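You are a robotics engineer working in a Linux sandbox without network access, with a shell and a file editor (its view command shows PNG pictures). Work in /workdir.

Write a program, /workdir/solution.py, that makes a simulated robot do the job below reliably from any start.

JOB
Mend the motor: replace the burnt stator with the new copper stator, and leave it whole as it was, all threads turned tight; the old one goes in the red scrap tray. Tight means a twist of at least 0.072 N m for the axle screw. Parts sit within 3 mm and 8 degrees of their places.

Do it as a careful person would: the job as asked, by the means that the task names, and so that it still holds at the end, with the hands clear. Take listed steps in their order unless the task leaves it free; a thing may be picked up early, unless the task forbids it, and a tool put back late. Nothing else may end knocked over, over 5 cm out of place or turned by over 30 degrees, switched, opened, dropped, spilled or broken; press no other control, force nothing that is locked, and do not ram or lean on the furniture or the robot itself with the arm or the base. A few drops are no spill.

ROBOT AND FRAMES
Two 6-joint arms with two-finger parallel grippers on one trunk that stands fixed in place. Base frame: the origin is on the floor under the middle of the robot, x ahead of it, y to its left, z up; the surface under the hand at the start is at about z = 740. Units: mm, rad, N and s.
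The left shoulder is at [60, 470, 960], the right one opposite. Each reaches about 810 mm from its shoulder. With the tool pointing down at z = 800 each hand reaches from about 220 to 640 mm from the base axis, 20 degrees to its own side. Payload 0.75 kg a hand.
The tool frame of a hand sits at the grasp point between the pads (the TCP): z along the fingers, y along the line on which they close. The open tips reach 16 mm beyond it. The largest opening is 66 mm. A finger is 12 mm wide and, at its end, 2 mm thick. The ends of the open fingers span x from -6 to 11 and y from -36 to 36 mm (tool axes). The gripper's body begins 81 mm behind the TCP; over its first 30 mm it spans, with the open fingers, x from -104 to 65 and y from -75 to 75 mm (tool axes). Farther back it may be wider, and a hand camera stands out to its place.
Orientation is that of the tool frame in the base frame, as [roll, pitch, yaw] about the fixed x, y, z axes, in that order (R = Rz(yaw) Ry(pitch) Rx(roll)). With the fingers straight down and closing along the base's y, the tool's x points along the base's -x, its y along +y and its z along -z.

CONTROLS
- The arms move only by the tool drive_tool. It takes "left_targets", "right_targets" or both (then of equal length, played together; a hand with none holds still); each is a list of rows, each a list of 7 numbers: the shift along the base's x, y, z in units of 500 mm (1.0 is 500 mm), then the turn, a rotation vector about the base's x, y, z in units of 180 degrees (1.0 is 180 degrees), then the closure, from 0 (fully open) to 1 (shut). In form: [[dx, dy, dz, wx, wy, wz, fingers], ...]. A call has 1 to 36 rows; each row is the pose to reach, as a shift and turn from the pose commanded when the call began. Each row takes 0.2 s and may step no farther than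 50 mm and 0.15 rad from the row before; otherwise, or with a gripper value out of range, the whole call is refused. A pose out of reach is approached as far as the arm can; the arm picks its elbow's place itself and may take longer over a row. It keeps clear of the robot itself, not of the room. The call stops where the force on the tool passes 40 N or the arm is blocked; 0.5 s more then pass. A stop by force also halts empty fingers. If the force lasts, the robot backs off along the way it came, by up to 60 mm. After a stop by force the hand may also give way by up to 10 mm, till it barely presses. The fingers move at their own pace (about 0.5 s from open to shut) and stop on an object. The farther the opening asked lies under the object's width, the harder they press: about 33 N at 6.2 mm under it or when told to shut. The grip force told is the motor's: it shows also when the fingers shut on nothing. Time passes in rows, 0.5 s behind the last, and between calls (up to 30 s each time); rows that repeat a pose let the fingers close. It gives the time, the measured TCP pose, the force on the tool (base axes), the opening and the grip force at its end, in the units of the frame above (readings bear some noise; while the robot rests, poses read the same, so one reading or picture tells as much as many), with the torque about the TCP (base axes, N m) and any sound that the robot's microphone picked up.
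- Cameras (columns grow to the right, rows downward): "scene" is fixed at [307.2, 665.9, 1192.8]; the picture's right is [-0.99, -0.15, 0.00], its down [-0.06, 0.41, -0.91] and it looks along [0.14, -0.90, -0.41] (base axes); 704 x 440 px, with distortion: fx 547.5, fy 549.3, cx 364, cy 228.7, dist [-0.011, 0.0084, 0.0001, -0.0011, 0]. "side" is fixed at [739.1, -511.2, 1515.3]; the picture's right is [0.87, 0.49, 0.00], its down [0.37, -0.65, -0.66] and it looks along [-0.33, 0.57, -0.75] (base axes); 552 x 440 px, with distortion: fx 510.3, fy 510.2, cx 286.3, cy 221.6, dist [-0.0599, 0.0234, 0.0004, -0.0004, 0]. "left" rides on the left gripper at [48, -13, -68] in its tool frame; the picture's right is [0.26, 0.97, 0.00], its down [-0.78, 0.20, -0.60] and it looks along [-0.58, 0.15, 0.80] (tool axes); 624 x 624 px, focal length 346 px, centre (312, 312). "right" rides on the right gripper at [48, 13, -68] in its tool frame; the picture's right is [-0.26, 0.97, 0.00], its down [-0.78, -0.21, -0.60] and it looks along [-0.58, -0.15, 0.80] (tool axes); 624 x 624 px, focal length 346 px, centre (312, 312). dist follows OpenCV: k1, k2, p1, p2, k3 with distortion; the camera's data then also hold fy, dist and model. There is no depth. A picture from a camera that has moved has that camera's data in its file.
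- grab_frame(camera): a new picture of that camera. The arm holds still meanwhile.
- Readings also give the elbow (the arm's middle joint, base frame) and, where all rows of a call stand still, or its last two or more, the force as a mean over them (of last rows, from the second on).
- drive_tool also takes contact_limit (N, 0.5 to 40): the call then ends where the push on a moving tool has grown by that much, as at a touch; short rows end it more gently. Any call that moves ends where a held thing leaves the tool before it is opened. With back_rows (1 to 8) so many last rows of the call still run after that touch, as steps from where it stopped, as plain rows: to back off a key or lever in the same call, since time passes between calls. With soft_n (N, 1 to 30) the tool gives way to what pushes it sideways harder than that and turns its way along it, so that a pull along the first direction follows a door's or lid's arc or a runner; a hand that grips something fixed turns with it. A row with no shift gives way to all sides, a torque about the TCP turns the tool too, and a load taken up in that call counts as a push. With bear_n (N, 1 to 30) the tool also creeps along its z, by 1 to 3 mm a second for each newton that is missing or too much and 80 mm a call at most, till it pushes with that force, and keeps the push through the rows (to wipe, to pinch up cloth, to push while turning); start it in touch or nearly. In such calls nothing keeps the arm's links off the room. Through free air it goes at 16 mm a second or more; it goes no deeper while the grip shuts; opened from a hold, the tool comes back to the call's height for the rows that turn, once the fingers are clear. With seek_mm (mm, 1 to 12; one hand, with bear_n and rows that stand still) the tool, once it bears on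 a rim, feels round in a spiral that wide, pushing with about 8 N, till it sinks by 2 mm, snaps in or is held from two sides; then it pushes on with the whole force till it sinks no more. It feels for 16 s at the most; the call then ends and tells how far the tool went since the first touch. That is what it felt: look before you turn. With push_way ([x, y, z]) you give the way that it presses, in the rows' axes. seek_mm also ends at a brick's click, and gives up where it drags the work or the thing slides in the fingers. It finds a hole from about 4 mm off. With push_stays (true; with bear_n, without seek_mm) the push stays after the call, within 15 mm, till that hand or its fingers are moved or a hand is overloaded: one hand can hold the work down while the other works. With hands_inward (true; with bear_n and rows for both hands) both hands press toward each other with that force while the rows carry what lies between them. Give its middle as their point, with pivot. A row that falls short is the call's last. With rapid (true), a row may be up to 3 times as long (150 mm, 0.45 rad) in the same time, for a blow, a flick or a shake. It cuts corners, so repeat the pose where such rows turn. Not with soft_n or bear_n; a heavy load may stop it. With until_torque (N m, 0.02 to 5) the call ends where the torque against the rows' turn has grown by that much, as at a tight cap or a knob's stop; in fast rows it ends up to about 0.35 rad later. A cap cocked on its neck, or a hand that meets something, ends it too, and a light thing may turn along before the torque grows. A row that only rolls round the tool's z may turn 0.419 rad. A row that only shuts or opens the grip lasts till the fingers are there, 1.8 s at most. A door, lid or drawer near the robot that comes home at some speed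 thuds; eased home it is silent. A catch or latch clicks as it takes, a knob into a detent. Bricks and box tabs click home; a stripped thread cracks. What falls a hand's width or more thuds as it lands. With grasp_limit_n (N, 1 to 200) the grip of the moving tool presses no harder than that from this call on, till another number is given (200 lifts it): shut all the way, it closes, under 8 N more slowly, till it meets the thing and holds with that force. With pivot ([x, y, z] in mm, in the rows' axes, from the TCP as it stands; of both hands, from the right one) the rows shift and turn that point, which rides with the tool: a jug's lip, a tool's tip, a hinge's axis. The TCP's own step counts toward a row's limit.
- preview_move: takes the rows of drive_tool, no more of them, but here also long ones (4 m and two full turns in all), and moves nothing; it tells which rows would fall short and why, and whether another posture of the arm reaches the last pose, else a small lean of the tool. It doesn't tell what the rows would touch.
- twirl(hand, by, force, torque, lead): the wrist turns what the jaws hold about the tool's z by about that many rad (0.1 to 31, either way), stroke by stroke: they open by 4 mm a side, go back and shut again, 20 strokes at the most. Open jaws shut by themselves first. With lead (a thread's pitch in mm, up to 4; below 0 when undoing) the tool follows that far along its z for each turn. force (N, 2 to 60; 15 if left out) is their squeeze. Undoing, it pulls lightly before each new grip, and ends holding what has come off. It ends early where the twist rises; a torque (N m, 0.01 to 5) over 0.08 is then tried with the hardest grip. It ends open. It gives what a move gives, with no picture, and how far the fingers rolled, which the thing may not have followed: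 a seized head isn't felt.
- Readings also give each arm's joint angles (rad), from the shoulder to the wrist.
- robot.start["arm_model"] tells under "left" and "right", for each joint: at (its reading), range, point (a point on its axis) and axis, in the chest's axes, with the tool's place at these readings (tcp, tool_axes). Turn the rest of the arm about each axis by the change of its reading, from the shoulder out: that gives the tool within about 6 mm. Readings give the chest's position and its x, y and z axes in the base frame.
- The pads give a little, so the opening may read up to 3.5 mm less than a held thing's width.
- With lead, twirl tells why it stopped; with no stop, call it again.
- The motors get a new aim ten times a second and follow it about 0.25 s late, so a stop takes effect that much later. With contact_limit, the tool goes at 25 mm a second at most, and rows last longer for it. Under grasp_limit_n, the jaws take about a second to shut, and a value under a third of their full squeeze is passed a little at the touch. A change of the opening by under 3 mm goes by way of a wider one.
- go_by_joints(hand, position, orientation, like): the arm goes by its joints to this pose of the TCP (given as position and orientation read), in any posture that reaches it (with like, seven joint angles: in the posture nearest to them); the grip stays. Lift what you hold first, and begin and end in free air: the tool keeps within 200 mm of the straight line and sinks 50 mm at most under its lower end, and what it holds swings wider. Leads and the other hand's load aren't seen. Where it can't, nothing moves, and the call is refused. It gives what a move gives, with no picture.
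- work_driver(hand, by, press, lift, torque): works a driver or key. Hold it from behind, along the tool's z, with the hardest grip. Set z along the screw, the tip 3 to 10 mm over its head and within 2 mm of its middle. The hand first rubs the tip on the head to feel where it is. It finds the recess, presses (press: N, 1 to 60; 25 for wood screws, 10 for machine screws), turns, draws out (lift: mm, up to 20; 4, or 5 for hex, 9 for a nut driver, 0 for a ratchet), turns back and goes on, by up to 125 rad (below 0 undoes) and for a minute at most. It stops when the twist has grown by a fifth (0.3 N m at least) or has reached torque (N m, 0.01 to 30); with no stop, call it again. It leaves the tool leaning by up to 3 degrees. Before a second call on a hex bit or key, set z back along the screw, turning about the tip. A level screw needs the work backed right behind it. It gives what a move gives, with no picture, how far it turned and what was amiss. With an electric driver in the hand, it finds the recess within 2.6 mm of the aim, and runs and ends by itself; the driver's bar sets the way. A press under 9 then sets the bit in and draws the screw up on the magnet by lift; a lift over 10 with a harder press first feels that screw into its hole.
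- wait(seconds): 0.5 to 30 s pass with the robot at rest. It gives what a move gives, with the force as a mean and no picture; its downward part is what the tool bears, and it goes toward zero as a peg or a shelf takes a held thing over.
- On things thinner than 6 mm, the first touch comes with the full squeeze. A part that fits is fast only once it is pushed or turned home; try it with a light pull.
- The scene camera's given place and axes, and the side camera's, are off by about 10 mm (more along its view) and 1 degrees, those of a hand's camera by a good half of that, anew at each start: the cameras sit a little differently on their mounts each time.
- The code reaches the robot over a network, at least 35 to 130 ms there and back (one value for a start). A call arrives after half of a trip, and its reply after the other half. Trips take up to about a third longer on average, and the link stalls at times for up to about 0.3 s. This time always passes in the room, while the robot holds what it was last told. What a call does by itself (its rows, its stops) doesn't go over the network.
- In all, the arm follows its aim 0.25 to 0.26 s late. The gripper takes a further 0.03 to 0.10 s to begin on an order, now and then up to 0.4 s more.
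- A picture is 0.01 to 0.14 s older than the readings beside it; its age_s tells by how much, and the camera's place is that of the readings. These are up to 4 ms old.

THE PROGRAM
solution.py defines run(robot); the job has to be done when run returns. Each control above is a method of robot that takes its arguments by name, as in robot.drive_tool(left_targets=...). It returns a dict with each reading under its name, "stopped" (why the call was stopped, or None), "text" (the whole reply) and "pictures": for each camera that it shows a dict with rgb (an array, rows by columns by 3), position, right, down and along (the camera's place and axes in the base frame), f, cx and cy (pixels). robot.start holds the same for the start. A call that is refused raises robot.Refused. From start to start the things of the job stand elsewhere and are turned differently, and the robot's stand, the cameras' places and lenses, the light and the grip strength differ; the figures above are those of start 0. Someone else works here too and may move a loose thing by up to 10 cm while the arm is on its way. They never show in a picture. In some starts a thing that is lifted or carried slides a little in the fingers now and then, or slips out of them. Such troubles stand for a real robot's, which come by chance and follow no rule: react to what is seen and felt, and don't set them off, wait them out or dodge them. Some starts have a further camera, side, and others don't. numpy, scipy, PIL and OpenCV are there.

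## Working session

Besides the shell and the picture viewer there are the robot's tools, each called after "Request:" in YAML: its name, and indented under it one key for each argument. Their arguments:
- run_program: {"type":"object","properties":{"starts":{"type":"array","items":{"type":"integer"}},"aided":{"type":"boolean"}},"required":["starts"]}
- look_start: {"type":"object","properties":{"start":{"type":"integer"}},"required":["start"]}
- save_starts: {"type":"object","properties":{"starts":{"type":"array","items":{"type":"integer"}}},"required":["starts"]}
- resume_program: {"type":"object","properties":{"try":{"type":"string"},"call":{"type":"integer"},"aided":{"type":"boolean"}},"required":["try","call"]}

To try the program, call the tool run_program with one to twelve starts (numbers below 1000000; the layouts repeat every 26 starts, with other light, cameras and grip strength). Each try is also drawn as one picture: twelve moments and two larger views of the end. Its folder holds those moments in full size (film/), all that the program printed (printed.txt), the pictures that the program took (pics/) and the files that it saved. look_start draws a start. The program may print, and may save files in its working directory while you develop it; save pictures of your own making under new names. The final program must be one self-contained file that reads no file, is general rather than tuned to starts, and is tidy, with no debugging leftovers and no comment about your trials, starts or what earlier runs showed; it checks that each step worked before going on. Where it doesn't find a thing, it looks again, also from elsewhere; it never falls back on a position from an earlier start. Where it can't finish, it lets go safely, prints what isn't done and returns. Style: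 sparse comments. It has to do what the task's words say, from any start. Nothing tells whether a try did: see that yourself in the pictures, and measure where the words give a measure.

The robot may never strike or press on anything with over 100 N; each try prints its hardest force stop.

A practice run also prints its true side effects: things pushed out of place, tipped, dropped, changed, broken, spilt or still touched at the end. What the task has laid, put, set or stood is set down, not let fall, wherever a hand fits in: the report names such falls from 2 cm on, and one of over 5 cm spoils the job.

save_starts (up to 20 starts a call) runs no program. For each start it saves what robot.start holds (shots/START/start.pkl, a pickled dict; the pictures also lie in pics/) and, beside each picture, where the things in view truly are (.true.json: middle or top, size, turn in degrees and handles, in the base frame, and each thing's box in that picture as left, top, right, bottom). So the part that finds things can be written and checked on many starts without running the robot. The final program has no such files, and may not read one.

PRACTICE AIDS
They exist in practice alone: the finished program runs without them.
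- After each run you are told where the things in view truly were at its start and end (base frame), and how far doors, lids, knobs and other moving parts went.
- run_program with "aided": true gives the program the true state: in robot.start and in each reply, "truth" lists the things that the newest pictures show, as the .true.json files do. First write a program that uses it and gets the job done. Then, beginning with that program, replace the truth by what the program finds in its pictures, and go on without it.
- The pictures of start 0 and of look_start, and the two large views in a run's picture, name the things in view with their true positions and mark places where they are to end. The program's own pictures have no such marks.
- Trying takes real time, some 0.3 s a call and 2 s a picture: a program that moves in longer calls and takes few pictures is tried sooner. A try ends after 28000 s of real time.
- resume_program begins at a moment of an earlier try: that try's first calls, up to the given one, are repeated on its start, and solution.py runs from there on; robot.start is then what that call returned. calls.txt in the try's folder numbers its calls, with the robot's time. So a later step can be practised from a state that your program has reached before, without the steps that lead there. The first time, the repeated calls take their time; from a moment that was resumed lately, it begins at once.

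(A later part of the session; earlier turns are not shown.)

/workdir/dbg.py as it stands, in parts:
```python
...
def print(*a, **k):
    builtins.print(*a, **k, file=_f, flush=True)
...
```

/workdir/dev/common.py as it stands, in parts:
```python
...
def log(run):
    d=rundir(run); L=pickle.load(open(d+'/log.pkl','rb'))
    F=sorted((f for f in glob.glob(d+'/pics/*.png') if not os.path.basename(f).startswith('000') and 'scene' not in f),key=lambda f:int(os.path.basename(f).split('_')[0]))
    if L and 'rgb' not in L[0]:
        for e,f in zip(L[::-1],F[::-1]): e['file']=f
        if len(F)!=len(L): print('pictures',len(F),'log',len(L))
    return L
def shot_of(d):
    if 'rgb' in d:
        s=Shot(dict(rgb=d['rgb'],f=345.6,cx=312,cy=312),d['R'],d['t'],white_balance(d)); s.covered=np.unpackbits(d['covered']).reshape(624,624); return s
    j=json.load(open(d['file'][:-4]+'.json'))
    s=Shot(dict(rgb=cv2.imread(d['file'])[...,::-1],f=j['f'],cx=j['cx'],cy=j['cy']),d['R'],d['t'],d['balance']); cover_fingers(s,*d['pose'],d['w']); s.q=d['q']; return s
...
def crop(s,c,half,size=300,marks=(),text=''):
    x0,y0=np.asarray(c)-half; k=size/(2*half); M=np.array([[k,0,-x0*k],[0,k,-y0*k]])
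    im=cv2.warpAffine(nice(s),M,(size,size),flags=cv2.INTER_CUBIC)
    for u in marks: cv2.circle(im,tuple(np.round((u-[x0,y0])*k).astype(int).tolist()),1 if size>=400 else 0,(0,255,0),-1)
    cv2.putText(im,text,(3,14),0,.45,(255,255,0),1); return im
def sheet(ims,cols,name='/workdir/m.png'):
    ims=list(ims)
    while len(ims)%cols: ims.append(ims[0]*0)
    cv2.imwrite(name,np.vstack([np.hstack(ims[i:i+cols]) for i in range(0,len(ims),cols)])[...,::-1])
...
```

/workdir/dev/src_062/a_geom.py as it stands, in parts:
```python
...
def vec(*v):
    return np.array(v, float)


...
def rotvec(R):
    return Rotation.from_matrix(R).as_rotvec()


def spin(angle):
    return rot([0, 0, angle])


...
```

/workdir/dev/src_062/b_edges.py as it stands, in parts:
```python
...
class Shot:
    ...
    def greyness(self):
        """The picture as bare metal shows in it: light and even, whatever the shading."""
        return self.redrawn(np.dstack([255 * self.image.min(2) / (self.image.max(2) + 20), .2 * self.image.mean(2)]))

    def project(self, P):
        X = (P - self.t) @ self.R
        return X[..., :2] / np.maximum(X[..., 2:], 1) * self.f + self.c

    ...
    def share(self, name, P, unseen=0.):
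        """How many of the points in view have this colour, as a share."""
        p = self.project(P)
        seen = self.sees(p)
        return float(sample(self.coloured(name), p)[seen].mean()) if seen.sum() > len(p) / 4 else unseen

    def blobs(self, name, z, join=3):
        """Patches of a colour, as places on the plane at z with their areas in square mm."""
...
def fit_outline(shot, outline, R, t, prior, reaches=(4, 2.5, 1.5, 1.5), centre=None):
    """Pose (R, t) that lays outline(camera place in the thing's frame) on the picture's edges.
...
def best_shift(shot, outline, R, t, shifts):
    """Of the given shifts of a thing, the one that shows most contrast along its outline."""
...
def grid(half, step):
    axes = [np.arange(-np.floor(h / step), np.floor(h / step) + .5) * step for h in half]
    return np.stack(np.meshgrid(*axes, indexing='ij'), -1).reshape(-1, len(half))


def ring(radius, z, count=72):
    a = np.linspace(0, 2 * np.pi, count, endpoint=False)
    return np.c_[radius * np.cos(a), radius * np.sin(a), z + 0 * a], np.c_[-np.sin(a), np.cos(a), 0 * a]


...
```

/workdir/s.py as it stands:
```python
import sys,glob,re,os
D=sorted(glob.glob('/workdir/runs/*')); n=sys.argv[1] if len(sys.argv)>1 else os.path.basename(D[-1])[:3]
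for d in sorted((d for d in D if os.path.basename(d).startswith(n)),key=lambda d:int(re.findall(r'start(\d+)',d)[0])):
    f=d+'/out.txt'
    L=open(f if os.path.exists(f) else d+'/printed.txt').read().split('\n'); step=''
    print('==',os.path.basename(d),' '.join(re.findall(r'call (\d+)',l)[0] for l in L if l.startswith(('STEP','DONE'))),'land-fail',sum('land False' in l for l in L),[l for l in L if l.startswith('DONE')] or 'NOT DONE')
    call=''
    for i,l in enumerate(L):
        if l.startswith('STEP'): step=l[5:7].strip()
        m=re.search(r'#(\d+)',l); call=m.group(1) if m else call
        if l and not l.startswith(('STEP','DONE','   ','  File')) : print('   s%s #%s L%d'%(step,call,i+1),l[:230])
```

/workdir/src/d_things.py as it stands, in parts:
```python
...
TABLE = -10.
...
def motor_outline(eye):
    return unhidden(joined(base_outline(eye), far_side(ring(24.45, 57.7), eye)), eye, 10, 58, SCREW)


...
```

```bash
cd /workdir && python3 s.py 065; cat runs/065_start222/out.txt | cut -c1-220 | head -120
```

```text
== 065_start210 0 34 37 115 138 159 188 278 337 361 440 445 land-fail 1 ['DONE call 445, 622 s, real 800 s, cpu 46 s, 218 MB']
   s2 #59 L53   #59 99s drive_tool {} stopped in row 15 (right hand): the held thing left the tool; the commanded pose is now the measured one []
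   s5 #175 L152 the scrap tray is not where it was; trying again
   s5 #175 L153   HUNT scrap tray [-113.86  191.8    17.79]
   s6 #240 L222 the copper stator doesn't lie true in the fingers; trying again
   s7 #303 L296 the bearing doesn't lie true in the fingers; trying again
== 065_start216 0 34 37 89 110 133 156 211 238 281 380 384 land-fail 2 ['DONE call 384, 540 s, real 716 s, cpu 38 s, 214 MB']
== 065_start217 0 34 37 93 114 136 158 187 212 239 321 325 land-fail 0 ['DONE call 325, 465 s, real 630 s, cpu 35 s, 214 MB']
   s9 #301 L291   #301 430s drive_tool {} stopped in row 15 (right hand): the held thing left the tool; the commanded pose is now the measured one []
== 065_start218 0 34 37 93 114 135 178 243 268 294 399 403 land-fail 1 ['DONE call 403, 568 s, real 729 s, cpu 42 s, 218 MB']
   s9 #375 L368   #375 529s drive_tool {} stopped in row 7 (right hand): the held thing left the tool; the commanded pose is now the measured one []
== 065_start219 0 35 39 87 111 133 160 191 221 318 403 407 land-fail 2 ['DONE call 407, 570 s, real 799 s, cpu 40 s, 217 MB']
== 065_start220 0 34 37 114 135 157 182 240 282 321 422 426 land-fail 3 ['DONE call 426, 594 s, real 812 s, cpu 45 s, 217 MB']
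   s2 #52 L42   #52 82s drive_tool {} stopped in row 15 (right hand): the held thing left the tool; the commanded pose is now the measured one []
   s6 #189 L161 the copper stator is not where it was; trying again
   s6 #189 L162   HUNT copper stator [-65.35  24.31  13.22]
== 065_start221 0 34 37 89 109 132 159 188 214 241 310 314 land-fail 0 ['DONE call 314, 438 s, real 603 s, cpu 35 s, 214 MB']
== 065_start222 0 land-fail 0 NOT DONE
   s0 #33 L21 the left hand doesn't see the motor well enough; trying again
   s0 #69 L41 the left hand doesn't see the motor well enough; trying again
   s0 #105 L61 the left hand doesn't see the motor well enough; trying again
   s0 #141 L81 the left hand doesn't see the motor well enough; trying again
   s0 #177 L101 the left hand doesn't see the motor well enough; trying again
   s0 #213 L121 Traceback (most recent call last):
   s0 #213 L132 <run_path>.Trouble: the left hand doesn't see the motor well enough
STEP 0 look over the table: call 0, 0 s, real 1 s
      shift [ 463.27 -108.91   -0.  ]
    cal right 0.97 172 [ 0.   -0.   -6.57] site [465.19 -98.63 750.04] [ 0.   -0.24 -0.31  0.98 -0.44  0.01]
    cal right 0.80 140 [ 1.05 -0.06  2.44] site [464.   -95.17 749.96] [-0.    0.21 -0.78  1.42 -0.3  -0.21]
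    cal right 0.81 142 [ 1.42 -0.9   0.18] site [464.27 -93.37 748.34] [ 0.11  0.31 -0.59  1.47 -0.73 -0.17]
    #14 travel right 1 [-52. -47. 190.] yaw 8 lean 6 miss [-1. -1.  2.]
    cal right 0.91 153 [ 1.01 -0.78 -0.42] site [464.71 -94.48 747.01] [ 0.1   0.32 -0.38  1.41 -0.9  -0.03]
    #16 travel right 1 [-74. -67. 175.] yaw 31 lean 17 miss [0. 1. 5.]
    cal right 0.85 140 [ 1.48 -0.09  0.41] site [465.19 -95.93 745.27] [ 0.03  0.27  0.07  1.37 -1.27  0.1 ]
    #18 travel right 1 [-19. -17. 180.] yaw -27 lean 0 miss [-1. -2. -0.]
    cal right 0.88 157 [-0.21 -0.36 -0.3 ] site [464.74 -96.26 745.38] [ 0.02  0.18  0.16  1.4  -1.27  0.11]
    #20 travel right 1 [ -7.  -7. 120.] yaw 8 lean 0 miss [-2.  1.  1.]
    cal right 0.96 166 [-0.12 -0.11 -0.01] site [464.57 -96.29 745.49] [ 0.02  0.16  0.18  1.41 -1.26  0.1 ]
    #22 travel right 1 [-167. -302.  275.] yaw -1 lean 0 miss [-1.  2.  5.]
    #23 travel left 2 [-160.  428.  255.] yaw -1 lean 0 miss [-3.  1.  3.]
    #25 travel left 1 [-162.  218.  255.] yaw -18 lean 0 miss [-2.  0. -1.]
    #27 travel left 1 [-172.  246.  215.] yaw -55 lean 20 miss [ 0. -0.  6.]
    #29 travel left 1 [-126.  180.  190.] yaw -26 lean 20 miss [-3.  1.  1.]
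    #31 travel left 1 [-97. 139. 170.] yaw -78 lean 17 miss [-0.  2.  0.]
    #33 travel left 1 [-75. 107. 140.] yaw -55 lean 23 miss [-1.  1.  0.]
the left hand doesn't see the motor well enough; trying again
      shift [-0.15  0.86 -0.  ]
    cal right 0.99 175 [ 0.   -0.   -0.67] site [464.97 -96.18 745.69] [ 0.02  0.18  0.1   1.37 -1.23  0.11]
    cal right 0.79 139 [-0.52 -0.11  0.42] site [464.75 -96.03 745.49] [ 0.04  0.2   0.11  1.38 -1.24  0.1 ]
    cal right 0.81 141 [ 0.02 -0.53 -0.03] site [464.3  -95.68 745.26] [ 0.07  0.17  0.21  1.41 -1.33  0.06]
    #50 travel right 1 [-52. -47. 190.] yaw 8 lean 6 miss [-0. -1.  3.]
    cal right 0.91 155 [ 0.17 -0.4  -0.17] site [464.22 -95.7  745.09] [ 0.08  0.19  0.2   1.41 -1.32  0.06]
    #52 travel right 1 [-74. -67. 175.] yaw 31 lean 17 miss [0. 1. 6.]
    cal right 0.83 137 [ 0.62 -0.16  0.28] site [464.33 -96.06 744.71] [ 0.05  0.17  0.3   1.41 -1.4   0.09]
    #54 travel right 1 [-19. -17. 180.] yaw -27 lean 0 miss [-1. -0. -1.]
    cal right 0.89 159 [-0.25  0.11  0.05] site [464.22 -96.   744.61] [ 0.06  0.18  0.3   1.42 -1.4   0.08]
    #56 travel right 1 [ -7.  -7. 120.] yaw 8 lean 0 miss [-1.  0.  1.]
    cal right 0.97 167 [ 0.2  -0.04 -0.18] site [464.2  -96.04 744.47] [ 0.05  0.19  0.31  1.42 -1.41  0.08]
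    #58 travel right 1 [-167. -302.  276.] yaw -1 lean 0 miss [-1. -1.  5.]
    #59 travel left 2 [-160.  428.  256.] yaw -1 lean 0 miss [-0.  0.  2.]
    #61 travel left 1 [-162.  218.  256.] yaw -18 lean 0 miss [-1.  1.  0.]
    #63 travel left 1 [-172.  246.  215.] yaw -55 lean 20 miss [-1. -0.  5.]
    #65 travel left 1 [-126.  180.  190.] yaw -26 lean 20 miss [-1.  4.  1.]
    #67 travel left 1 [-97. 139. 170.] yaw -78 lean 17 miss [-2.  1. -0.]
    #69 travel left 1 [-74. 107. 140.] yaw -55 lean 23 miss [-1.  2. -1.]
the left hand doesn't see the motor well enough; trying again
      shift [-0.17  0.56 -0.  ]
    cal right 0.96 171 [ 0.   -0.   -0.38] site [464.34 -96.01 744.55] [ 0.06  0.2   0.28  1.4  -1.4   0.09]
    cal right 0.79 139 [-0.56 -0.17  0.24] site [464.26 -95.93 744.37] [ 0.06  0.22  0.28  1.4  -1.42  0.08]
    cal right 0.82 144 [0.32 0.27 0.09] site [464.27 -95.93 744.5 ] [ 0.05  0.21  0.27  1.42 -1.4   0.08]
    #86 travel right 1 [-52. -47. 190.] yaw 8 lean 6 miss [3. 0. 2.]
    cal right 0.91 155 [-0.18 -0.25  0.03] site [464.16 -95.86 744.48] [ 0.06  0.22  0.25  1.42 -1.38  0.08]
    #88 travel right 1 [-74. -67. 175.] yaw 31 lean 17 miss [1. 1. 5.]
    cal right 0.84 138 [ 0.69 -0.21  0.37] site [464.24 -96.14 744.19] [ 0.04  0.21  0.32  1.42 -1.44  0.1 ]
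    #90 travel right 1 [-19. -17. 180.] yaw -27 lean 0 miss [-1. -2.  0.]
    cal right 0.88 157 [-0.38 -0.01 -0.13] site [464.17 -96.13 744.23] [ 0.05  0.2   0.34  1.42 -1.44  0.1 ]
    #92 travel right 1 [ -7.  -7. 120.] yaw 8 lean 0 miss [0. 1. 1.]
    cal right 0.97 168 [-0.35 -0.83 -0.03] site [464.08 -96.3  744.62] [ 0.04  0.15  0.35  1.42 -1.41  0.11]
    #94 travel right 1 [-167. -302.  275.] yaw -1 lean 0 miss [ 1. -2.  3.]
    #95 travel left 2 [-160.  428.  255.] yaw -1 lean 0 miss [1. 3. 2.]
    #97 travel left 1 [-162.  218.  255.] yaw -18 lean 0 miss [-1.  2. -1.]
    #99 travel left 1 [-172.  246.  215.] yaw -55 lean 20 miss [-0. -0.  5.]
    #101 travel left 1 [-126.  180.  190.] yaw -26 lean 20 miss [-0.  4. -1.]
    #103 travel left 1 [-97. 139. 170.] yaw -78 lean 17 miss [-2.  1. -1.]
    #105 travel left 1 [-74. 107. 140.] yaw -55 lean 23 miss [-1.  1.  0.]
the left hand doesn't see the motor well enough; trying again
      shift [ 0.39  1.33 -0.  ]
    cal right 0.98 172 [-0.    0.   -0.69] site [464.16 -96.13 744.98] [ 0.06  0.14  0.29  1.4  -1.36  0.09]
    cal right 0.81 141 [-0.74 -0.16  0.38] site [464.02 -96.01 744.81] [ 0.08  0.16  0.29  1.4  -1.37  0.09]
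    cal right 0.81 142 [ 0.37 -0.23 -0.16] site [463.81 -95.79 744.76] [ 0.1   0.16  0.3   1.41 -1.38  0.08]
    #122 travel right 1 [-52. -47. 190.] yaw 8 lean 6 miss [1. 1. 1.]
    cal right 0.91 155 [ 0.   -0.31 -0.24] site [463.77 -95.77 744.72] [ 0.11  0.16  0.3   1.41 -1.38  0.08]
    #124 travel right 1 [-74. -67. 175.] yaw 31 lean 17 miss [2. 1. 4.]
    cal right 0.83 137 [0.8  0.09 0.17] site [463.85 -96.01 744.41] [ 0.09  0.16  0.36  1.41 -1.43  0.09]
    #126 travel right 1 [-19. -17. 180.] yaw -27 lean 0 miss [-1. -2.  1.]
    cal right 0.88 157 [-0.04 -0.19  0.14] site [463.85 -96.05 744.39] [ 0.08  0.16  0.37  1.42 -1.43  0.09]
    #128 travel right 1 [ -7.  -7. 120.] yaw 8 lean 0 miss [ 0. -2.  2.]
    cal right 0.95 165 [ 0.11 -0.19 -0.02] site [463.84 -96.09 744.39] [ 0.08  0.16  0.37  1.42 -1.43  0.1 ]
    #130 travel right 1 [-167. -302.  276.] yaw -1 lean 0 miss [-3.  3.  4.]
    #131 travel left 2 [-159.  428.  256.] yaw -1 lean 0 miss [-1. -2. -1.]
    #133 travel left 1 [-162.  218.  256.] yaw -18 lean 0 miss [-4.  1. -1.]
    #135 travel left 1 [-172.  246.  215.] yaw -55 lean 20 miss [1. 1. 6.]
    #137 travel left 1 [-126.  180.  190.] yaw -26 lean 20 miss [0. 1. 0.]
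    #139 travel left 1 [-97. 139. 170.] yaw -78 lean 17 miss [ 0.  2. -1.]
    #141 travel left 1 [-74. 107. 140.] yaw -55 lean 23 miss [-2.  1.  1.]
the left hand doesn't see the motor well enough; trying again
      shift [-0.07  0.96 -0.  ]
    cal right 0.98 173 [-0.   -0.   -0.61] site [463.98 -96.06 744.51] [ 0.08  0.16  0.34  1.41 -1.42  0.1 ]
    cal right 0.80 140 [-1.06 -0.14  0.54] site [463.8  -95.91 744.36] [ 0.1   0.17  0.35  1.41 -1.43  0.1 ]
    cal right 0.82 143 [ 0.49 -0.1   0.26] site [463.62 -95.67 744.37] [ 0.12  0.17  0.35  1.42 -1.43  0.09]
    #158 travel right 1 [-52. -47. 190.] yaw 8 lean 6 miss [ 1. -1.  3.]
    cal right 0.91 154 [ 0.34 -0.28  0.06] site [463.66 -95.74 744.3 ] [ 0.12  0.18  0.35  1.42 -1.44  0.09]
    #160 travel right 1 [-74. -67. 175.] yaw 31 lean 17 miss [-0.  1.  5.]
    cal right 0.82 136 [0.52 0.27 0.32] site [463.82 -96.04 744.1 ] [ 0.08  0.18  0.4   1.42 -1.47  0.1 ]
    #162 travel right 1 [-19. -17. 180.] yaw -27 lean 0 miss [-0. -3.  0.]
    cal right 0.88 157 [-0.2   0.01 -0.24] site [463.8  -96.04 744.12] [ 0.08  0.17  0.4   1.42 -1.47  0.1 ]
    #164 travel right 1 [ -7.  -7. 120.] yaw 8 lean 0 miss [-0. -2.  1.]
    cal right 0.95 163 [ 0.18 -0.12 -0.14] site [463.81 -96.08 744.11] [ 0.08  0.17  0.41  1.42 -1.47  0.1 ]
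    #166 travel right 1 [-167. -302.  276.] yaw -1 lean 0 miss [-0.  1.  6.]
    #167 travel left 2 [-159.  428.  256.] yaw -1 lean 0 miss [-2. -0. -0.]
    #169 travel left 1 [-161.  218.  256.] yaw -18 lean 0 miss [-3.  3.  1.]
    #171 travel left 1 [-172.  246.  215.] yaw -55 lean 20 miss [-1. -1.  5.]
    #173 travel left 1 [-126.  180.  190.] yaw -26 lean 20 miss [-1.  3.  1.]
    #175 travel left 1 [-97. 139. 170.] yaw -78 lean 17 miss [-2.  2. -0.]
    #177 travel left 1 [-74. 107. 140.] yaw -55 lean 23 miss [-2.  1.  0.]
the left hand doesn't see the motor well enough; trying again
      shift [ 0.24  0.84 -0.  ]
    cal right 0.98 172 [ 0.    0.   -0.71] site [463.79 -95.94 744.28] [ 0.09  0.17  0.38  1.42 -1.45  0.09]
    cal right 0.80 140 [-0.82 -0.44  0.55] site [463.96 -96.11 744.18] [ 0.06  0.18  0.37  1.42 -1.45  0.08]
    cal right 0.82 143 [ 0.31 -0.23  0.09] site [463.79 -95.91 744.17] [ 0.09  0.18  0.38  1.42 -1.46  0.08]
    #194 travel right 1 [-52. -47. 190.] yaw 8 lean 6 miss [ 2. -2.  1.]
    cal right 0.93 157 [ 0.11 -0.11 -0.25] site [463.76 -95.9  744.11] [ 0.09  0.18  0.38  1.43 -1.46  0.08]
    #196 travel right 1 [-74. -67. 175.] yaw 31 lean 17 miss [-0.  1.  5.]
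    cal right 0.82 136 [ 0.55 -0.06  0.15] site [463.8  -96.01 743.97] [ 0.08  0.19  0.4   1.43 -1.48  0.08]
    #198 travel right 1 [-19. -17. 180.] yaw -27 lean 0 miss [-2. -1.  1.]
    cal right 0.88 159 [-0.46 -0.03  0.07] site [463.74 -95.99 743.94] [ 0.08  0.18  0.41  1.43 -1.49  0.08]
    #200 travel right 1 [ -7.  -7. 120.] yaw 8 lean 0 miss [ 1. -1. -0.]
    cal right 0.95 159 [ 0.36 -0.13 -0.06] site [463.79 -96.04 743.91] [ 0.08  0.19  0.41  1.43 -1.49  0.08]
    #202 travel right 1 [-167. -302.  276.] yaw -1 lean 0 miss [-2. -1.  4.]
    #203 travel left 2 [-159.  428.  256.] yaw -1 lean 0 miss [-0.  3.  2.]
    #205 travel left 1 [-161.  218.  256.] yaw -18 lean 0 miss [-2.  1. -0.]
    #207 travel left 1 [-171.  246.  215.] yaw -55 lean 20 miss [ 1. -1.  6.]
    #209 travel left 1 [-126.  181.  190.] yaw -26 lean 20 miss [-1.  2.  0.]
    #211 travel left 1 [-97. 139. 170.] yaw -78 lean 17 miss [-1.  2. -1.]
    #213 travel left 1 [-74. 107. 140.] yaw -55 lean 23 miss [-1.  2. -0.]
```

View /workdir/runs/065_start222/film.png

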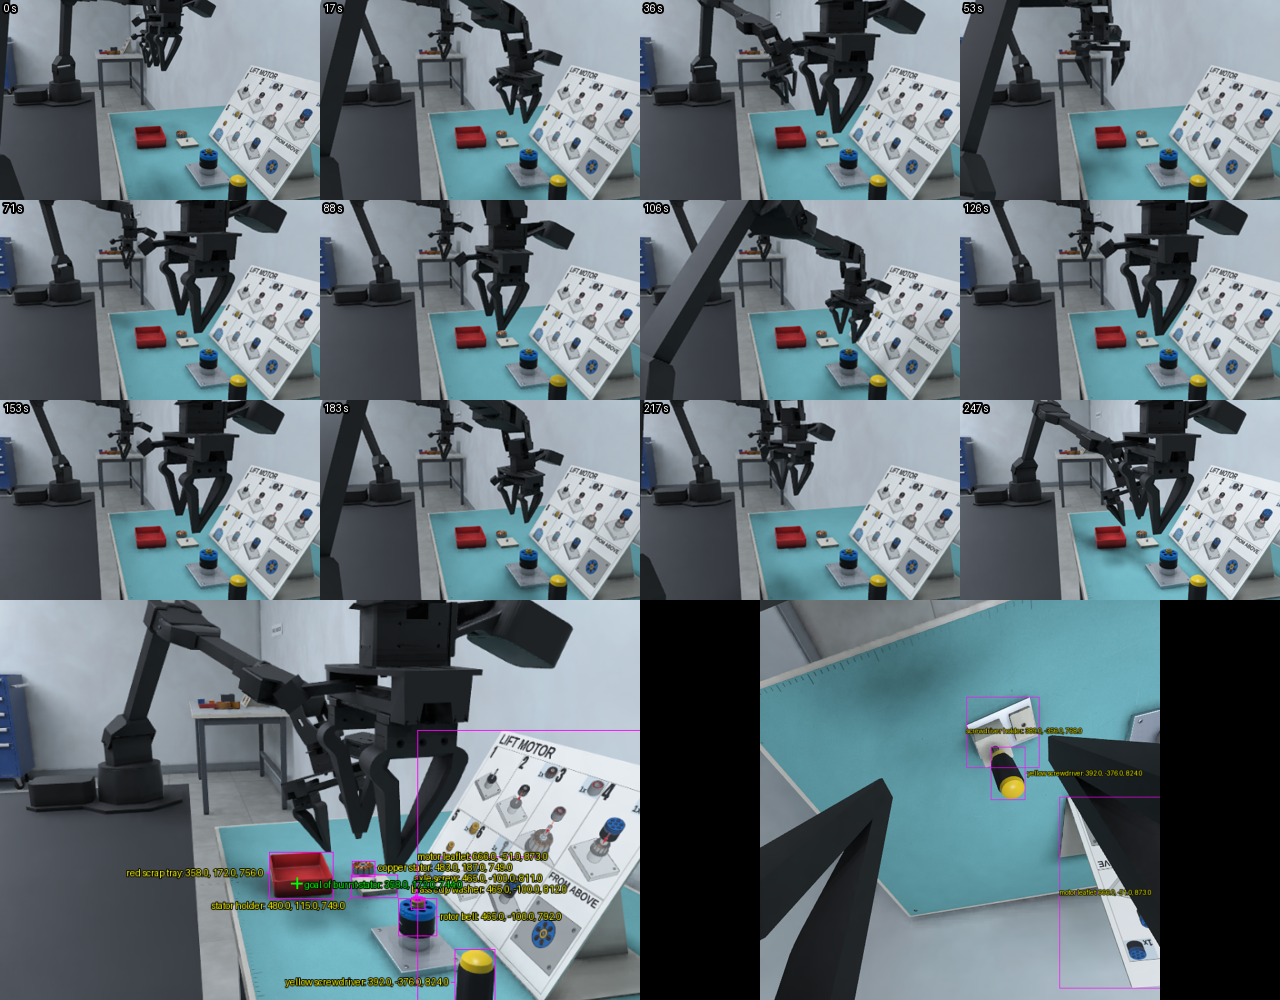

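```bash
cd /workdir && cat src/b_edges.py; cat dev/sheet.py; cat dev/ld.py; ls runs/065_start222/pics | head -30
```

```text
# Hue and its spread, then ranges of saturation and value, once the table's colour has been brought to TEAL.
TEAL = vec(90, 143, 143)
COLOURS = {'table': (180, 13, (.24, .52), (45, 400)), 'blue': (211, 16, (.6, 1), (35, 400)),
           'red': (357, 13, (.45, 1), (30, 400)), 'copper': (24, 14, (.35, 1), (60, 400)),
           'yellow': (48, 12, (.5, 1), (70, 400)), 'dark': (0, 180, (0, .6), (0, 58)),
           'brass': (44, 14, (.36, 1), (55, 400)), 'black': (0, 180, (0, 1), (-1, 36))}


def disc(radius):
    return cv2.getStructuringElement(cv2.MORPH_ELLIPSE, (2 * radius + 1,) * 2)


def white_balance(picture):
    rgb = np.asarray(picture['rgb'])[..., :3].astype(np.float32)
    h, s, v = cv2.split(cv2.cvtColor(rgb, cv2.COLOR_RGB2HSV))
    table = (np.abs(h - 180) < 28) & (s > .2) & (s < .6) & (v > 50)
    return TEAL / np.median(rgb[table], 0) if table.mean() > .05 else np.ones(3)


def sample(image, p):
    p = np.asarray(p, np.float32)
    flat = p.reshape(-1, p.shape[-2], 2)
    out = cv2.remap(image, flat[..., 0], flat[..., 1], cv2.INTER_LINEAR, borderMode=cv2.BORDER_REPLICATE)
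    return out.reshape(p.shape[:-1] + image.shape[2:])


class Shot:
    """A picture with the place (t) and axes (R) of its camera; covered marks what the hand hides."""

    def __init__(self, picture, R=None, t=None, balance=1.):
        self.image = (np.asarray(picture['rgb'])[..., :3] * balance).astype(np.float32)
        self.f = vec(picture['f'], picture.get('fy', picture['f']))
        self.c = vec(picture['cx'], picture['cy']) - .5
        self.R = orthonormal(np.stack([picture[k] for k in ('right', 'down', 'along')], 1)) if R is None else R
        self.t = np.array(picture['position'], float) if t is None else t
        self.covered = np.zeros(self.image.shape[:2], np.uint8)

    def redrawn(self, image):
        shot = copy.copy(self)
        shot.image = image
        return shot

    def greyness(self):
        """The picture as bare metal shows in it: light and even, whatever the shading."""
        return self.redrawn(np.dstack([255 * self.image.min(2) / (self.image.max(2) + 20), .2 * self.image.mean(2)]))

    def project(self, P):
        X = (P - self.t) @ self.R
        return X[..., :2] / np.maximum(X[..., 2:], 1) * self.f + self.c

    def ray(self, p):
        u = (np.asarray(p, float) - self.c) / self.f
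        return np.concatenate([u, np.ones_like(u[..., :1])], -1) @ self.R.T

    def drop(self, p, z):
        d = self.ray(p)
        return self.t + d * ((z - self.t[2]) / np.minimum(d[..., 2:], -1e-3))

    def sees(self, p, margin=5):
        h, w = self.covered.shape
        i = np.clip(np.rint(p), 0, [w - 1, h - 1]).astype(int)
        return (p > margin).all(-1) & (p < [w - margin, h - margin]).all(-1) & (self.covered[i[..., 1], i[..., 0]] == 0)

    @lru_cache(2)
    def coloured(self, name):
        h, s, v = cv2.split(cv2.cvtColor(cv2.GaussianBlur(self.image, (0, 0), .8), cv2.COLOR_RGB2HSV))
        hue, spread, saturation, value = COLOURS[name]
        mask = (np.abs(wrap(h - hue, 360)) <= spread) & (s >= saturation[0]) & (s <= saturation[1])
        return (mask & (v > value[0]) & (v < value[1]) & (self.covered == 0)).astype(np.float32)

    def share(self, name, P, unseen=0.):
        """How many of the points in view have this colour, as a share."""
        p = self.project(P)
        seen = self.sees(p)
        return float(sample(self.coloured(name), p)[seen].mean()) if seen.sum() > len(p) / 4 else unseen

    def blobs(self, name, z, join=3):
        """Patches of a colour, as places on the plane at z with their areas in square mm."""
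        mask = cv2.morphologyEx(self.coloured(name), cv2.MORPH_CLOSE, disc(join)).astype(np.uint8)
        for contour in cv2.findContours(mask, cv2.RETR_EXTERNAL, cv2.CHAIN_APPROX_NONE)[0]:
            if len(contour) > 16 and (unit(self.ray(contour[:, 0]))[:, 2] < -.35).all():
                hull = self.drop(cv2.convexHull(contour)[:, 0], z)[:, :2].astype(np.float32)
                m = cv2.moments(hull)
                if m['m00'] > 20:
                    yield vec(m['m10'] / m['m00'], m['m01'] / m['m00'], z), m['m00'], hull

    def across(self, P, T):
        """Image points and outward normals of edge points P that run anticlockwise along T."""
        p = self.project(P)
        d = unit(self.project(P + .01 * T) - p)
        return p, np.stack([-d[..., 1], d[..., 0]], -1)

    @lru_cache(1)
    def slopes(self):
        g = cv2.GaussianBlur(np.sqrt(self.image + 8), (0, 0), 1.3)
        return [cv2.Sobel(g, cv2.CV_32F, a, 1 - a, scale=.125) for a in (1, 0)]

    def contrast(self, p, n):
        gx, gy = self.slopes()
        return np.linalg.norm(sample(gx, p) * n[..., :1] + sample(gy, p) * n[..., 1:], axis=-1)

    def edges(self, p, n, reach):
        """Offset along n and strength of the sharpest edge near each p."""
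        s = np.arange(-reach - 3, reach + 3.01, .5)
        profile = sample(self.image, p[:, None] + s[:, None] * n[:, None])
        d = 2 * np.linalg.norm(gaussian_filter1d(profile, 1.6, axis=1, order=1), axis=2)
        peak = (d[:, 6:-6] >= d[:, 5:-7]) & (d[:, 6:-6] >= d[:, 7:-5])
        rank = np.where(peak, np.sqrt(d[:, 6:-6]) / (1 + .5 * (s[6:-6] / reach) ** 2), 0)
        i, k = np.arange(len(p)), rank.argmax(1) + 6
        bend = np.minimum(d[i, k - 1] - 2 * d[i, k] + d[i, k + 1], -1e-6)
        return s[k] + np.clip(.25 * (d[i, k - 1] - d[i, k + 1]) / bend, -.5, .5), d[i, k] * peak.any(1)


class Fit:
    def __init__(self, R, t, share, count, information):
        self.R, self.t, self.share, self.count, self.information = R, t, share, count, information
        self.match = 0.

    def score(self):
        return self.match + self.share + self.count / 200


def fit_outline(shot, outline, R, t, prior, reaches=(4, 2.5, 1.5, 1.5), centre=None):
    """Pose (R, t) that lays outline(camera place in the thing's frame) on the picture's edges.

    prior holds the standard deviations of shift and turn about centre (the first guess if left out)."""
    R0, t0 = (R, t) if centre is None else centre
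    stiff = np.diag(1 / np.asarray(prior, float) ** 2) if np.ndim(prior) == 1 else prior
    share, count, information = 0., 0, np.zeros((6, 6))
    for reach in reaches:
        P, T = outline((shot.t - t) @ R)
        p, n = shot.across(P @ R.T + t, T @ R.T)
        seen = shot.sees(p)
        if seen.sum() < 8:
            return Fit(R, t, 0., 0, np.zeros((6, 6)))
        P, p, n = P[seen], p[seen], n[seen]
        offset, strength = shot.edges(p, n, reach)
        goal, found = p + offset[:, None] * n, strength > 2
        for scale in (reach / 2, reach / 3, reach / 4, reach / 4):
            W = P @ R.T + t
            X = (W - shot.t) @ shot.R
            e = ((X[:, :2] / X[:, 2:] * shot.f + shot.c - goal) * n).sum(1)
            m = n * shot.f / X[:, 2:]
            g = np.c_[m, -(m * X[:, :2]).sum(1) / X[:, 2]] @ shot.R.T
            A = np.c_[g, np.cross(W - t, g)]
            weight = found / (1 + (e / scale) ** 2) ** 1.5 * min(1, 25 / len(e)) / scale ** 2
            information = A.T @ (A * weight[:, None])
            x = -np.linalg.solve(information + stiff, A.T @ (weight * e) + stiff @ np.r_[t - t0, rotvec(R @ R0.T)])
            R, t = rot(x[3:]) @ R, t + x[:3]
        good = found & (np.abs(e) < .9)
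        share, count = good.mean(), int(good.sum())
    return Fit(R, t, share, count, information)


def best_shift(shot, outline, R, t, shifts):
    """Of the given shifts of a thing, the one that shows most contrast along its outline."""
    P, T = outline((shot.t - t) @ R)
    every = max(1, len(P) // 90)
    p, n = shot.across((P[::every] @ R.T + t)[None] + shifts[:, None], (T[::every] @ R.T)[None])
    seen = shot.sees(p)
    score = (np.tanh(shot.contrast(p, n) / .5) * seen).sum(1) / (seen.sum(1) + .15 * p.shape[1])
    return t + shifts[score.argmax()], score.max()


def grid(half, step):
    axes = [np.arange(-np.floor(h / step), np.floor(h / step) + .5) * step for h in half]
    return np.stack(np.meshgrid(*axes, indexing='ij'), -1).reshape(-1, len(half))


def ring(radius, z, count=72):
    a = np.linspace(0, 2 * np.pi, count, endpoint=False)
    return np.c_[radius * np.cos(a), radius * np.sin(a), z + 0 * a], np.c_[-np.sin(a), np.cos(a), 0 * a]


def frame(a, b, z, count=30):
    corners = np.array([[a, -b, z], [a, b, z], [-a, b, z], [-a, -b, z]])
    sides = np.roll(corners, -1, 0) - corners
    P = corners[:, None] + np.linspace(.04, .96, count)[:, None] * sides[:, None]
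    return P.reshape(-1, 3), np.repeat(unit(sides), count, 0)


def segment(a, b, count=3):
    a, b = vec(*a), vec(*b)
    return np.linspace(a, b, count), np.tile(unit(b - a), (count, 1))


def around(P, count):
    return np.vstack([np.asarray(P, float) @ spin(2 * np.pi * i / count).T for i in range(count)])


def repeated(edge, count):
    return around(edge[0], count), around(edge[1], count)


def turned_away(edge, eye):
    """Edge points whose side wall the eye can't see, so that they lie on the silhouette."""
    P, T = edge
    return (np.cross(T, UP) * (eye - P)).sum(1) < 0


def behind(P, eye, radius, low, high, axis=(0, 0)):
    """Points that an upright cylinder hides from an eye above them."""
    start = np.maximum(low, P[:, 2])
    slant = (eye - P)[:, :2] / np.maximum(eye[2] - P[:, 2:], 1)
    a = P[:, :2] - axis + slant * (start - P[:, 2])[:, None]
    d = slant * (high - start)[:, None]
    s = np.clip(-(a * d).sum(1) / ((d * d).sum(1) + 1e-9), 0, 1)
    return (start < high) & (np.linalg.norm(a + s[:, None] * d, axis=1) < radius)


def only(edge, keep):
    return edge[0][keep], edge[1][keep]


def far_side(edge, eye):
    return only(edge, turned_away(edge, eye))


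def near_side(edge, eye):
    return only(edge, ~turned_away(edge, eye))


def unhidden(edge, eye, *cylinder):
    return only(edge, ~behind(edge[0], eye, *cylinder))


def joined(*edges):
    return np.vstack([e[0] for e in edges]), np.vstack([e[1] for e in edges])


# The three straight edges of a fingertip, in tool axes from its pad's plane.
FINGER = np.array([[[10.5, 7.36, 4.], [8.1, 2.01, 16.15]],
                   [[8.1, 0., 16.15], [-1.6, -.13, 15.84]],
                   [[-1.6, -.13, 15.84], [-5.9, 1.08, 4.05]]])
TIP = 16.


def finger_outline(width):
    edges = []
    for side in (-1, 1):
        for (a, b), s in zip(FINGER, (np.linspace(-.8, .9, 24), np.linspace(.15, .85, 8), np.linspace(.1, 1.8, 24))):
            P = (a + s[:, None] * (b - a) + [0, width / 2, 0]) * [1, side, 1]
            edges.append((P, np.tile(unit(b - a) * [side, 1, side], (len(s), 1))))
    return joined(*edges)


def find_mount(picture, R, t, width):
    """Place of a hand camera in its tool frame, from the outline of the dark fingers."""
    shot, outline = Shot(picture, R, t), finger_outline(width)
    light = cv2.GaussianBlur(np.log(shot.image.max(2) + 10), (0, 0), 2)
    shifts = (grid((13, 13, 18), 1.5) * [1, 1, 1.5]) @ R.T
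    p, n = shot.across(outline[0][None, ::2] + shifts[:, None], outline[1][None, ::2])
    score = np.clip(sample(light, p + 5 * n) - sample(light, p - 5 * n), -1, 1).mean(1)
    fit = fit_outline(shot, lambda eye: outline, np.eye(3), shifts[score.argmax()], [30] * 3 + [.03] * 3, (7, 4, 2, 1.5, 1.5))
    return fit.R.T @ R, fit.R.T @ (t - fit.t), fit.share


def cover(shot, P):
    hull = cv2.convexHull(np.rint(shot.project(P)).astype(np.int32))
    cv2.fillConvexPoly(shot.covered, hull, 1)
    cv2.polylines(shot.covered, [hull], True, 1, 9)


def cover_fingers(shot, p, R, width):
    a, b, c = FINGER
    corners = np.array([a[1], b[0], b[1], c[0] + 5.2 * (c[1] - c[0]), a[1] + 5.2 * (a[0] - a[1]), [24, 30, -44]])
    for side in (-1, 1):
        cover(shot, ((corners + [0, width / 2, 0]) * [1, side, 1]) @ R.T + p)
exec(open('/workdir/dev/common.py').read())
# sheet.py run cols size cx,cy,half indices/tags
L=log(sys.argv[1]);cols=int(sys.argv[2]);size=int(sys.argv[3]);cx,cy,half=map(int,sys.argv[4].split(','))
idx=[]
for a in sys.argv[5:]:
    if a.lstrip('-').isdigit(): idx.append(int(a))
    elif a[0]=='#': idx+=[i for i,d in enumerate(L) if d['n']==int(a[1:])]
    elif ':' in a: idx+=list(range(len(L)))[slice(*[int(v) if v else None for v in a.split(':')])]
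    else: idx+=[i for i,d in enumerate(L) if a in d['tag']]
sheet([crop(shot_of(L[i]),(cx,cy),half,size,L[i].get('marks',()),'%d #%s %s'%(i,L[i].get('n'),L[i]['tag'])) for i in idx or range(len(L))],cols)
exec(open('/workdir/dev/common.py').read())
import types
def state(run,i):
    m=types.ModuleType('<run_path>'); m.__dict__.update(globals()); sys.modules['<run_path>']=m
    return pickle.load(open(rundir(run)+'/state_%d.pkl'%i,'rb'))[3]
000_left.json
000_left.png
000_right.json
000_right.png
000_scene.json
000_scene.png
000_side.json
000_side.png
003_right.json
003_right.png
006_right.json
006_right.png
008_right.json
008_right.png
010_right.json
010_right.png
012_right.json
012_right.png
015_right.json
015_right.png
018_right.json
018_right.png
020_right.json
020_right.png
022_right.json
022_right.png
025_right.json
025_right.png
029_left.json
029_left.png
```

```bash
cd /workdir && python3 dev/sheet.py runs/065_start222 3 420 312,312,312 10 11 12 13 14 15 2>&1 | tail -3
```

```text
  File "<string>", line 17, in log
  File "<string>", line 15, in rundir
IndexError: list index out of range
```

```bash
cd /workdir && cat dev/common.py; python3 dev/sheet.py 065_start222 3 420 312,312,312 10 11 12 13 14 15 2>&1 | tail -3
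```

```text
import glob,pickle,sys,json,os
import numpy as np
for f in sorted(glob.glob('/workdir/src/*.py')): exec(compile(open(f).read(),f,'exec'))
np.set_printoptions(precision=2,suppress=True,linewidth=190)
def start(n): return pickle.load(open('/workdir/shots/%d/start.pkl'%n,'rb'))
def chain(n,hand='right'):
    d=start(n); return Chain(d['arm_model'][hand],np.array(d['chest position']))
def truth(n):
    t={}
    for f in glob.glob('/workdir/shots/%d/pics/*.true.json'%n):
        for x in json.load(open(f))['things']: t[x['name']]=x
    return t
def rundir(run):
    if run=='-': return sorted(glob.glob('/workdir/runs/*'))[-1]
    g=glob.glob('/workdir/runs/'+run) or glob.glob('/workdir/runs/'+run+'*'); return sorted(g)[0]
def log(run):
    d=rundir(run); L=pickle.load(open(d+'/log.pkl','rb'))
    F=sorted((f for f in glob.glob(d+'/pics/*.png') if not os.path.basename(f).startswith('000') and 'scene' not in f),key=lambda f:int(os.path.basename(f).split('_')[0]))
    if L and 'rgb' not in L[0]:
        for e,f in zip(L[::-1],F[::-1]): e['file']=f
        if len(F)!=len(L): print('pictures',len(F),'log',len(L))
    return L
def shot_of(d):
    if 'rgb' in d:
        s=Shot(dict(rgb=d['rgb'],f=345.6,cx=312,cy=312),d['R'],d['t'],white_balance(d)); s.covered=np.unpackbits(d['covered']).reshape(624,624); return s
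    j=json.load(open(d['file'][:-4]+'.json'))
    s=Shot(dict(rgb=cv2.imread(d['file'])[...,::-1],f=j['f'],cx=j['cx'],cy=j['cy']),d['R'],d['t'],d['balance']); cover_fingers(s,*d['pose'],d['w']); s.q=d['q']; return s
def nice(s,gamma=.7): return (255*(np.clip(s.image,0,255)/255.)**gamma).astype(np.uint8)
def crop(s,c,half,size=300,marks=(),text=''):
    x0,y0=np.asarray(c)-half; k=size/(2*half); M=np.array([[k,0,-x0*k],[0,k,-y0*k]])
    im=cv2.warpAffine(nice(s),M,(size,size),flags=cv2.INTER_CUBIC)
    for u in marks: cv2.circle(im,tuple(np.round((u-[x0,y0])*k).astype(int).tolist()),1 if size>=400 else 0,(0,255,0),-1)
    cv2.putText(im,text,(3,14),0,.45,(255,255,0),1); return im
def sheet(ims,cols,name='/workdir/m.png'):
    ims=list(ims)
    while len(ims)%cols: ims.append(ims[0]*0)
    cv2.imwrite(name,np.vstack([np.hstack(ims[i:i+cols]) for i in range(0,len(ims),cols)])[...,::-1])
def rel(d,name):
    m=np.array(d['motor'] if 'motor' in d else d['truth']['rotor bell'][0])*[1,1,0]+[0,0,750]; return np.array(d['truth'][name][0])-m
```

View /workdir/m.png

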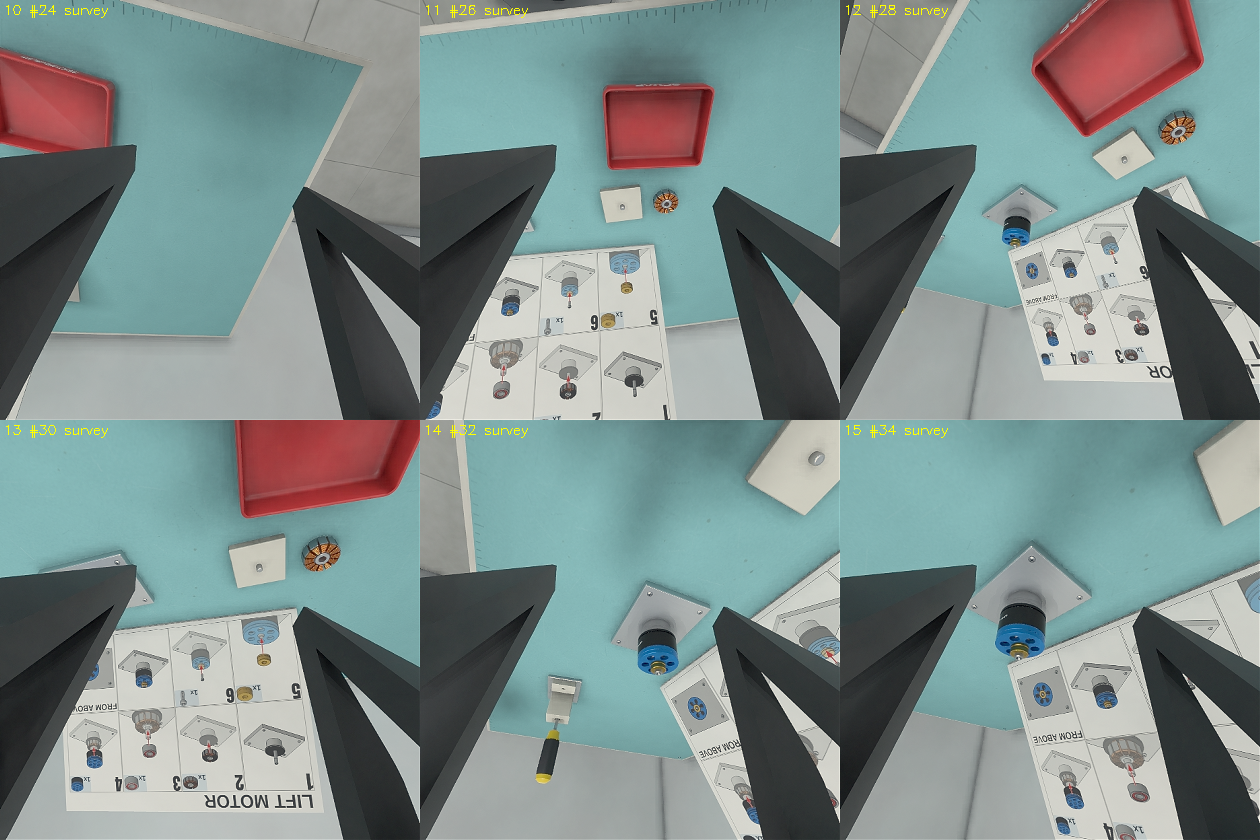

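```bash
cd /workdir && cat > /tmp/t.py <<'E'
exec(open('/workdir/dev/common.py').read())
L=log('065_start222')
ims=[]
for i in (12,14,15):
    d=L[i]; s=shot_of(d); print(i,d['balance'],d['t'],d['mount'][1], s.project(vec(0,0,56)))
    for top,area,_ in s.blobs('blue',56):
        print('  blob',top,area,s.share('table', top * [1, 1, 0] + ring(105, TABLE)[0]))
        if 900<area<3600:
            shifts, prior = grid((12, 12, 0), 2), [20] * 3 + [.1] * 3
            guesses = [(*best_shift(s, motor_outline, spin(yaw), top * [1, 1, 0], shifts), yaw) for yaw in (-.1,0,.1)]
            for t,sc,yaw in guesses:
                fit = fit_outline(s.greyness(), motor_outline, spin(yaw), t, prior, (10, 7, 5, 3, 2, 1.5, 1.5))
                print('     ',t,sc,yaw,fit.share,fit.count,fit.t,np.degrees(rotvec(fit.R)))
    P=motor_outline(s.t)[0]
    ims.append(crop(s,s.project(vec(0,0,20)),120,420,s.project(P)))
sheet(ims,3)
E
python3 /tmp/t.py
```

```text
12 [0.91 0.88 0.81] [-221.21  289.71  265.24] [ 44.58 -15.43 -64.62] [268.11 326.66]
  blob [ 39.33 -59.33  56.  ] 3865.7226651332808 0.8960503339767456
14 [0.91 0.88 0.81] [-125.73  197.94  218.98] [ 44.58 -15.43 -64.62] [356.74 327.6 ]
  blob [ 21.98 -42.77  56.  ] 3657.633596584557 0.868852436542511
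15 [0.91 0.88 0.81] [-125.82  153.3   182.78] [ 44.58 -15.43 -64.62] [284.17 301.15]
  blob [ 21.1  -41.54  56.  ] 3922.1980612467937 0.8478483557701111
```

View /workdir/m.png

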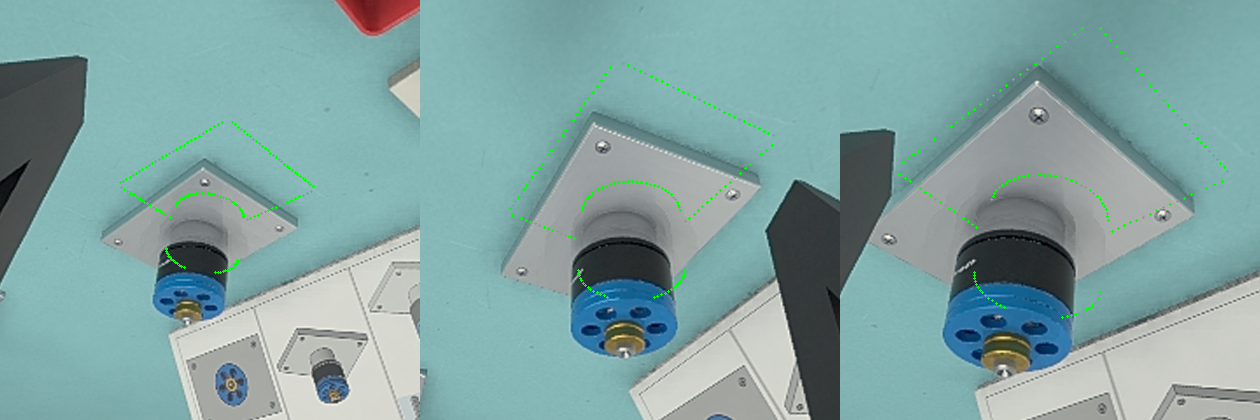

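```bash
cd /workdir && for d in runs/05* runs/06*; do [ -f $d/out.txt ] && echo "$(basename $d) R $(grep -c 'cal right' $d/out.txt) L $(grep -c 'cal left' $d/out.txt) $(grep 'cal left' $d/out.txt | head -1 | cut -c1-60) $(grep 'cal left' $d/out.txt | tail -1 | sed 's/.*site//')"; done | awk '{print}' | column -t | cut -c1-170
```

```text
bash: column: command not found
```

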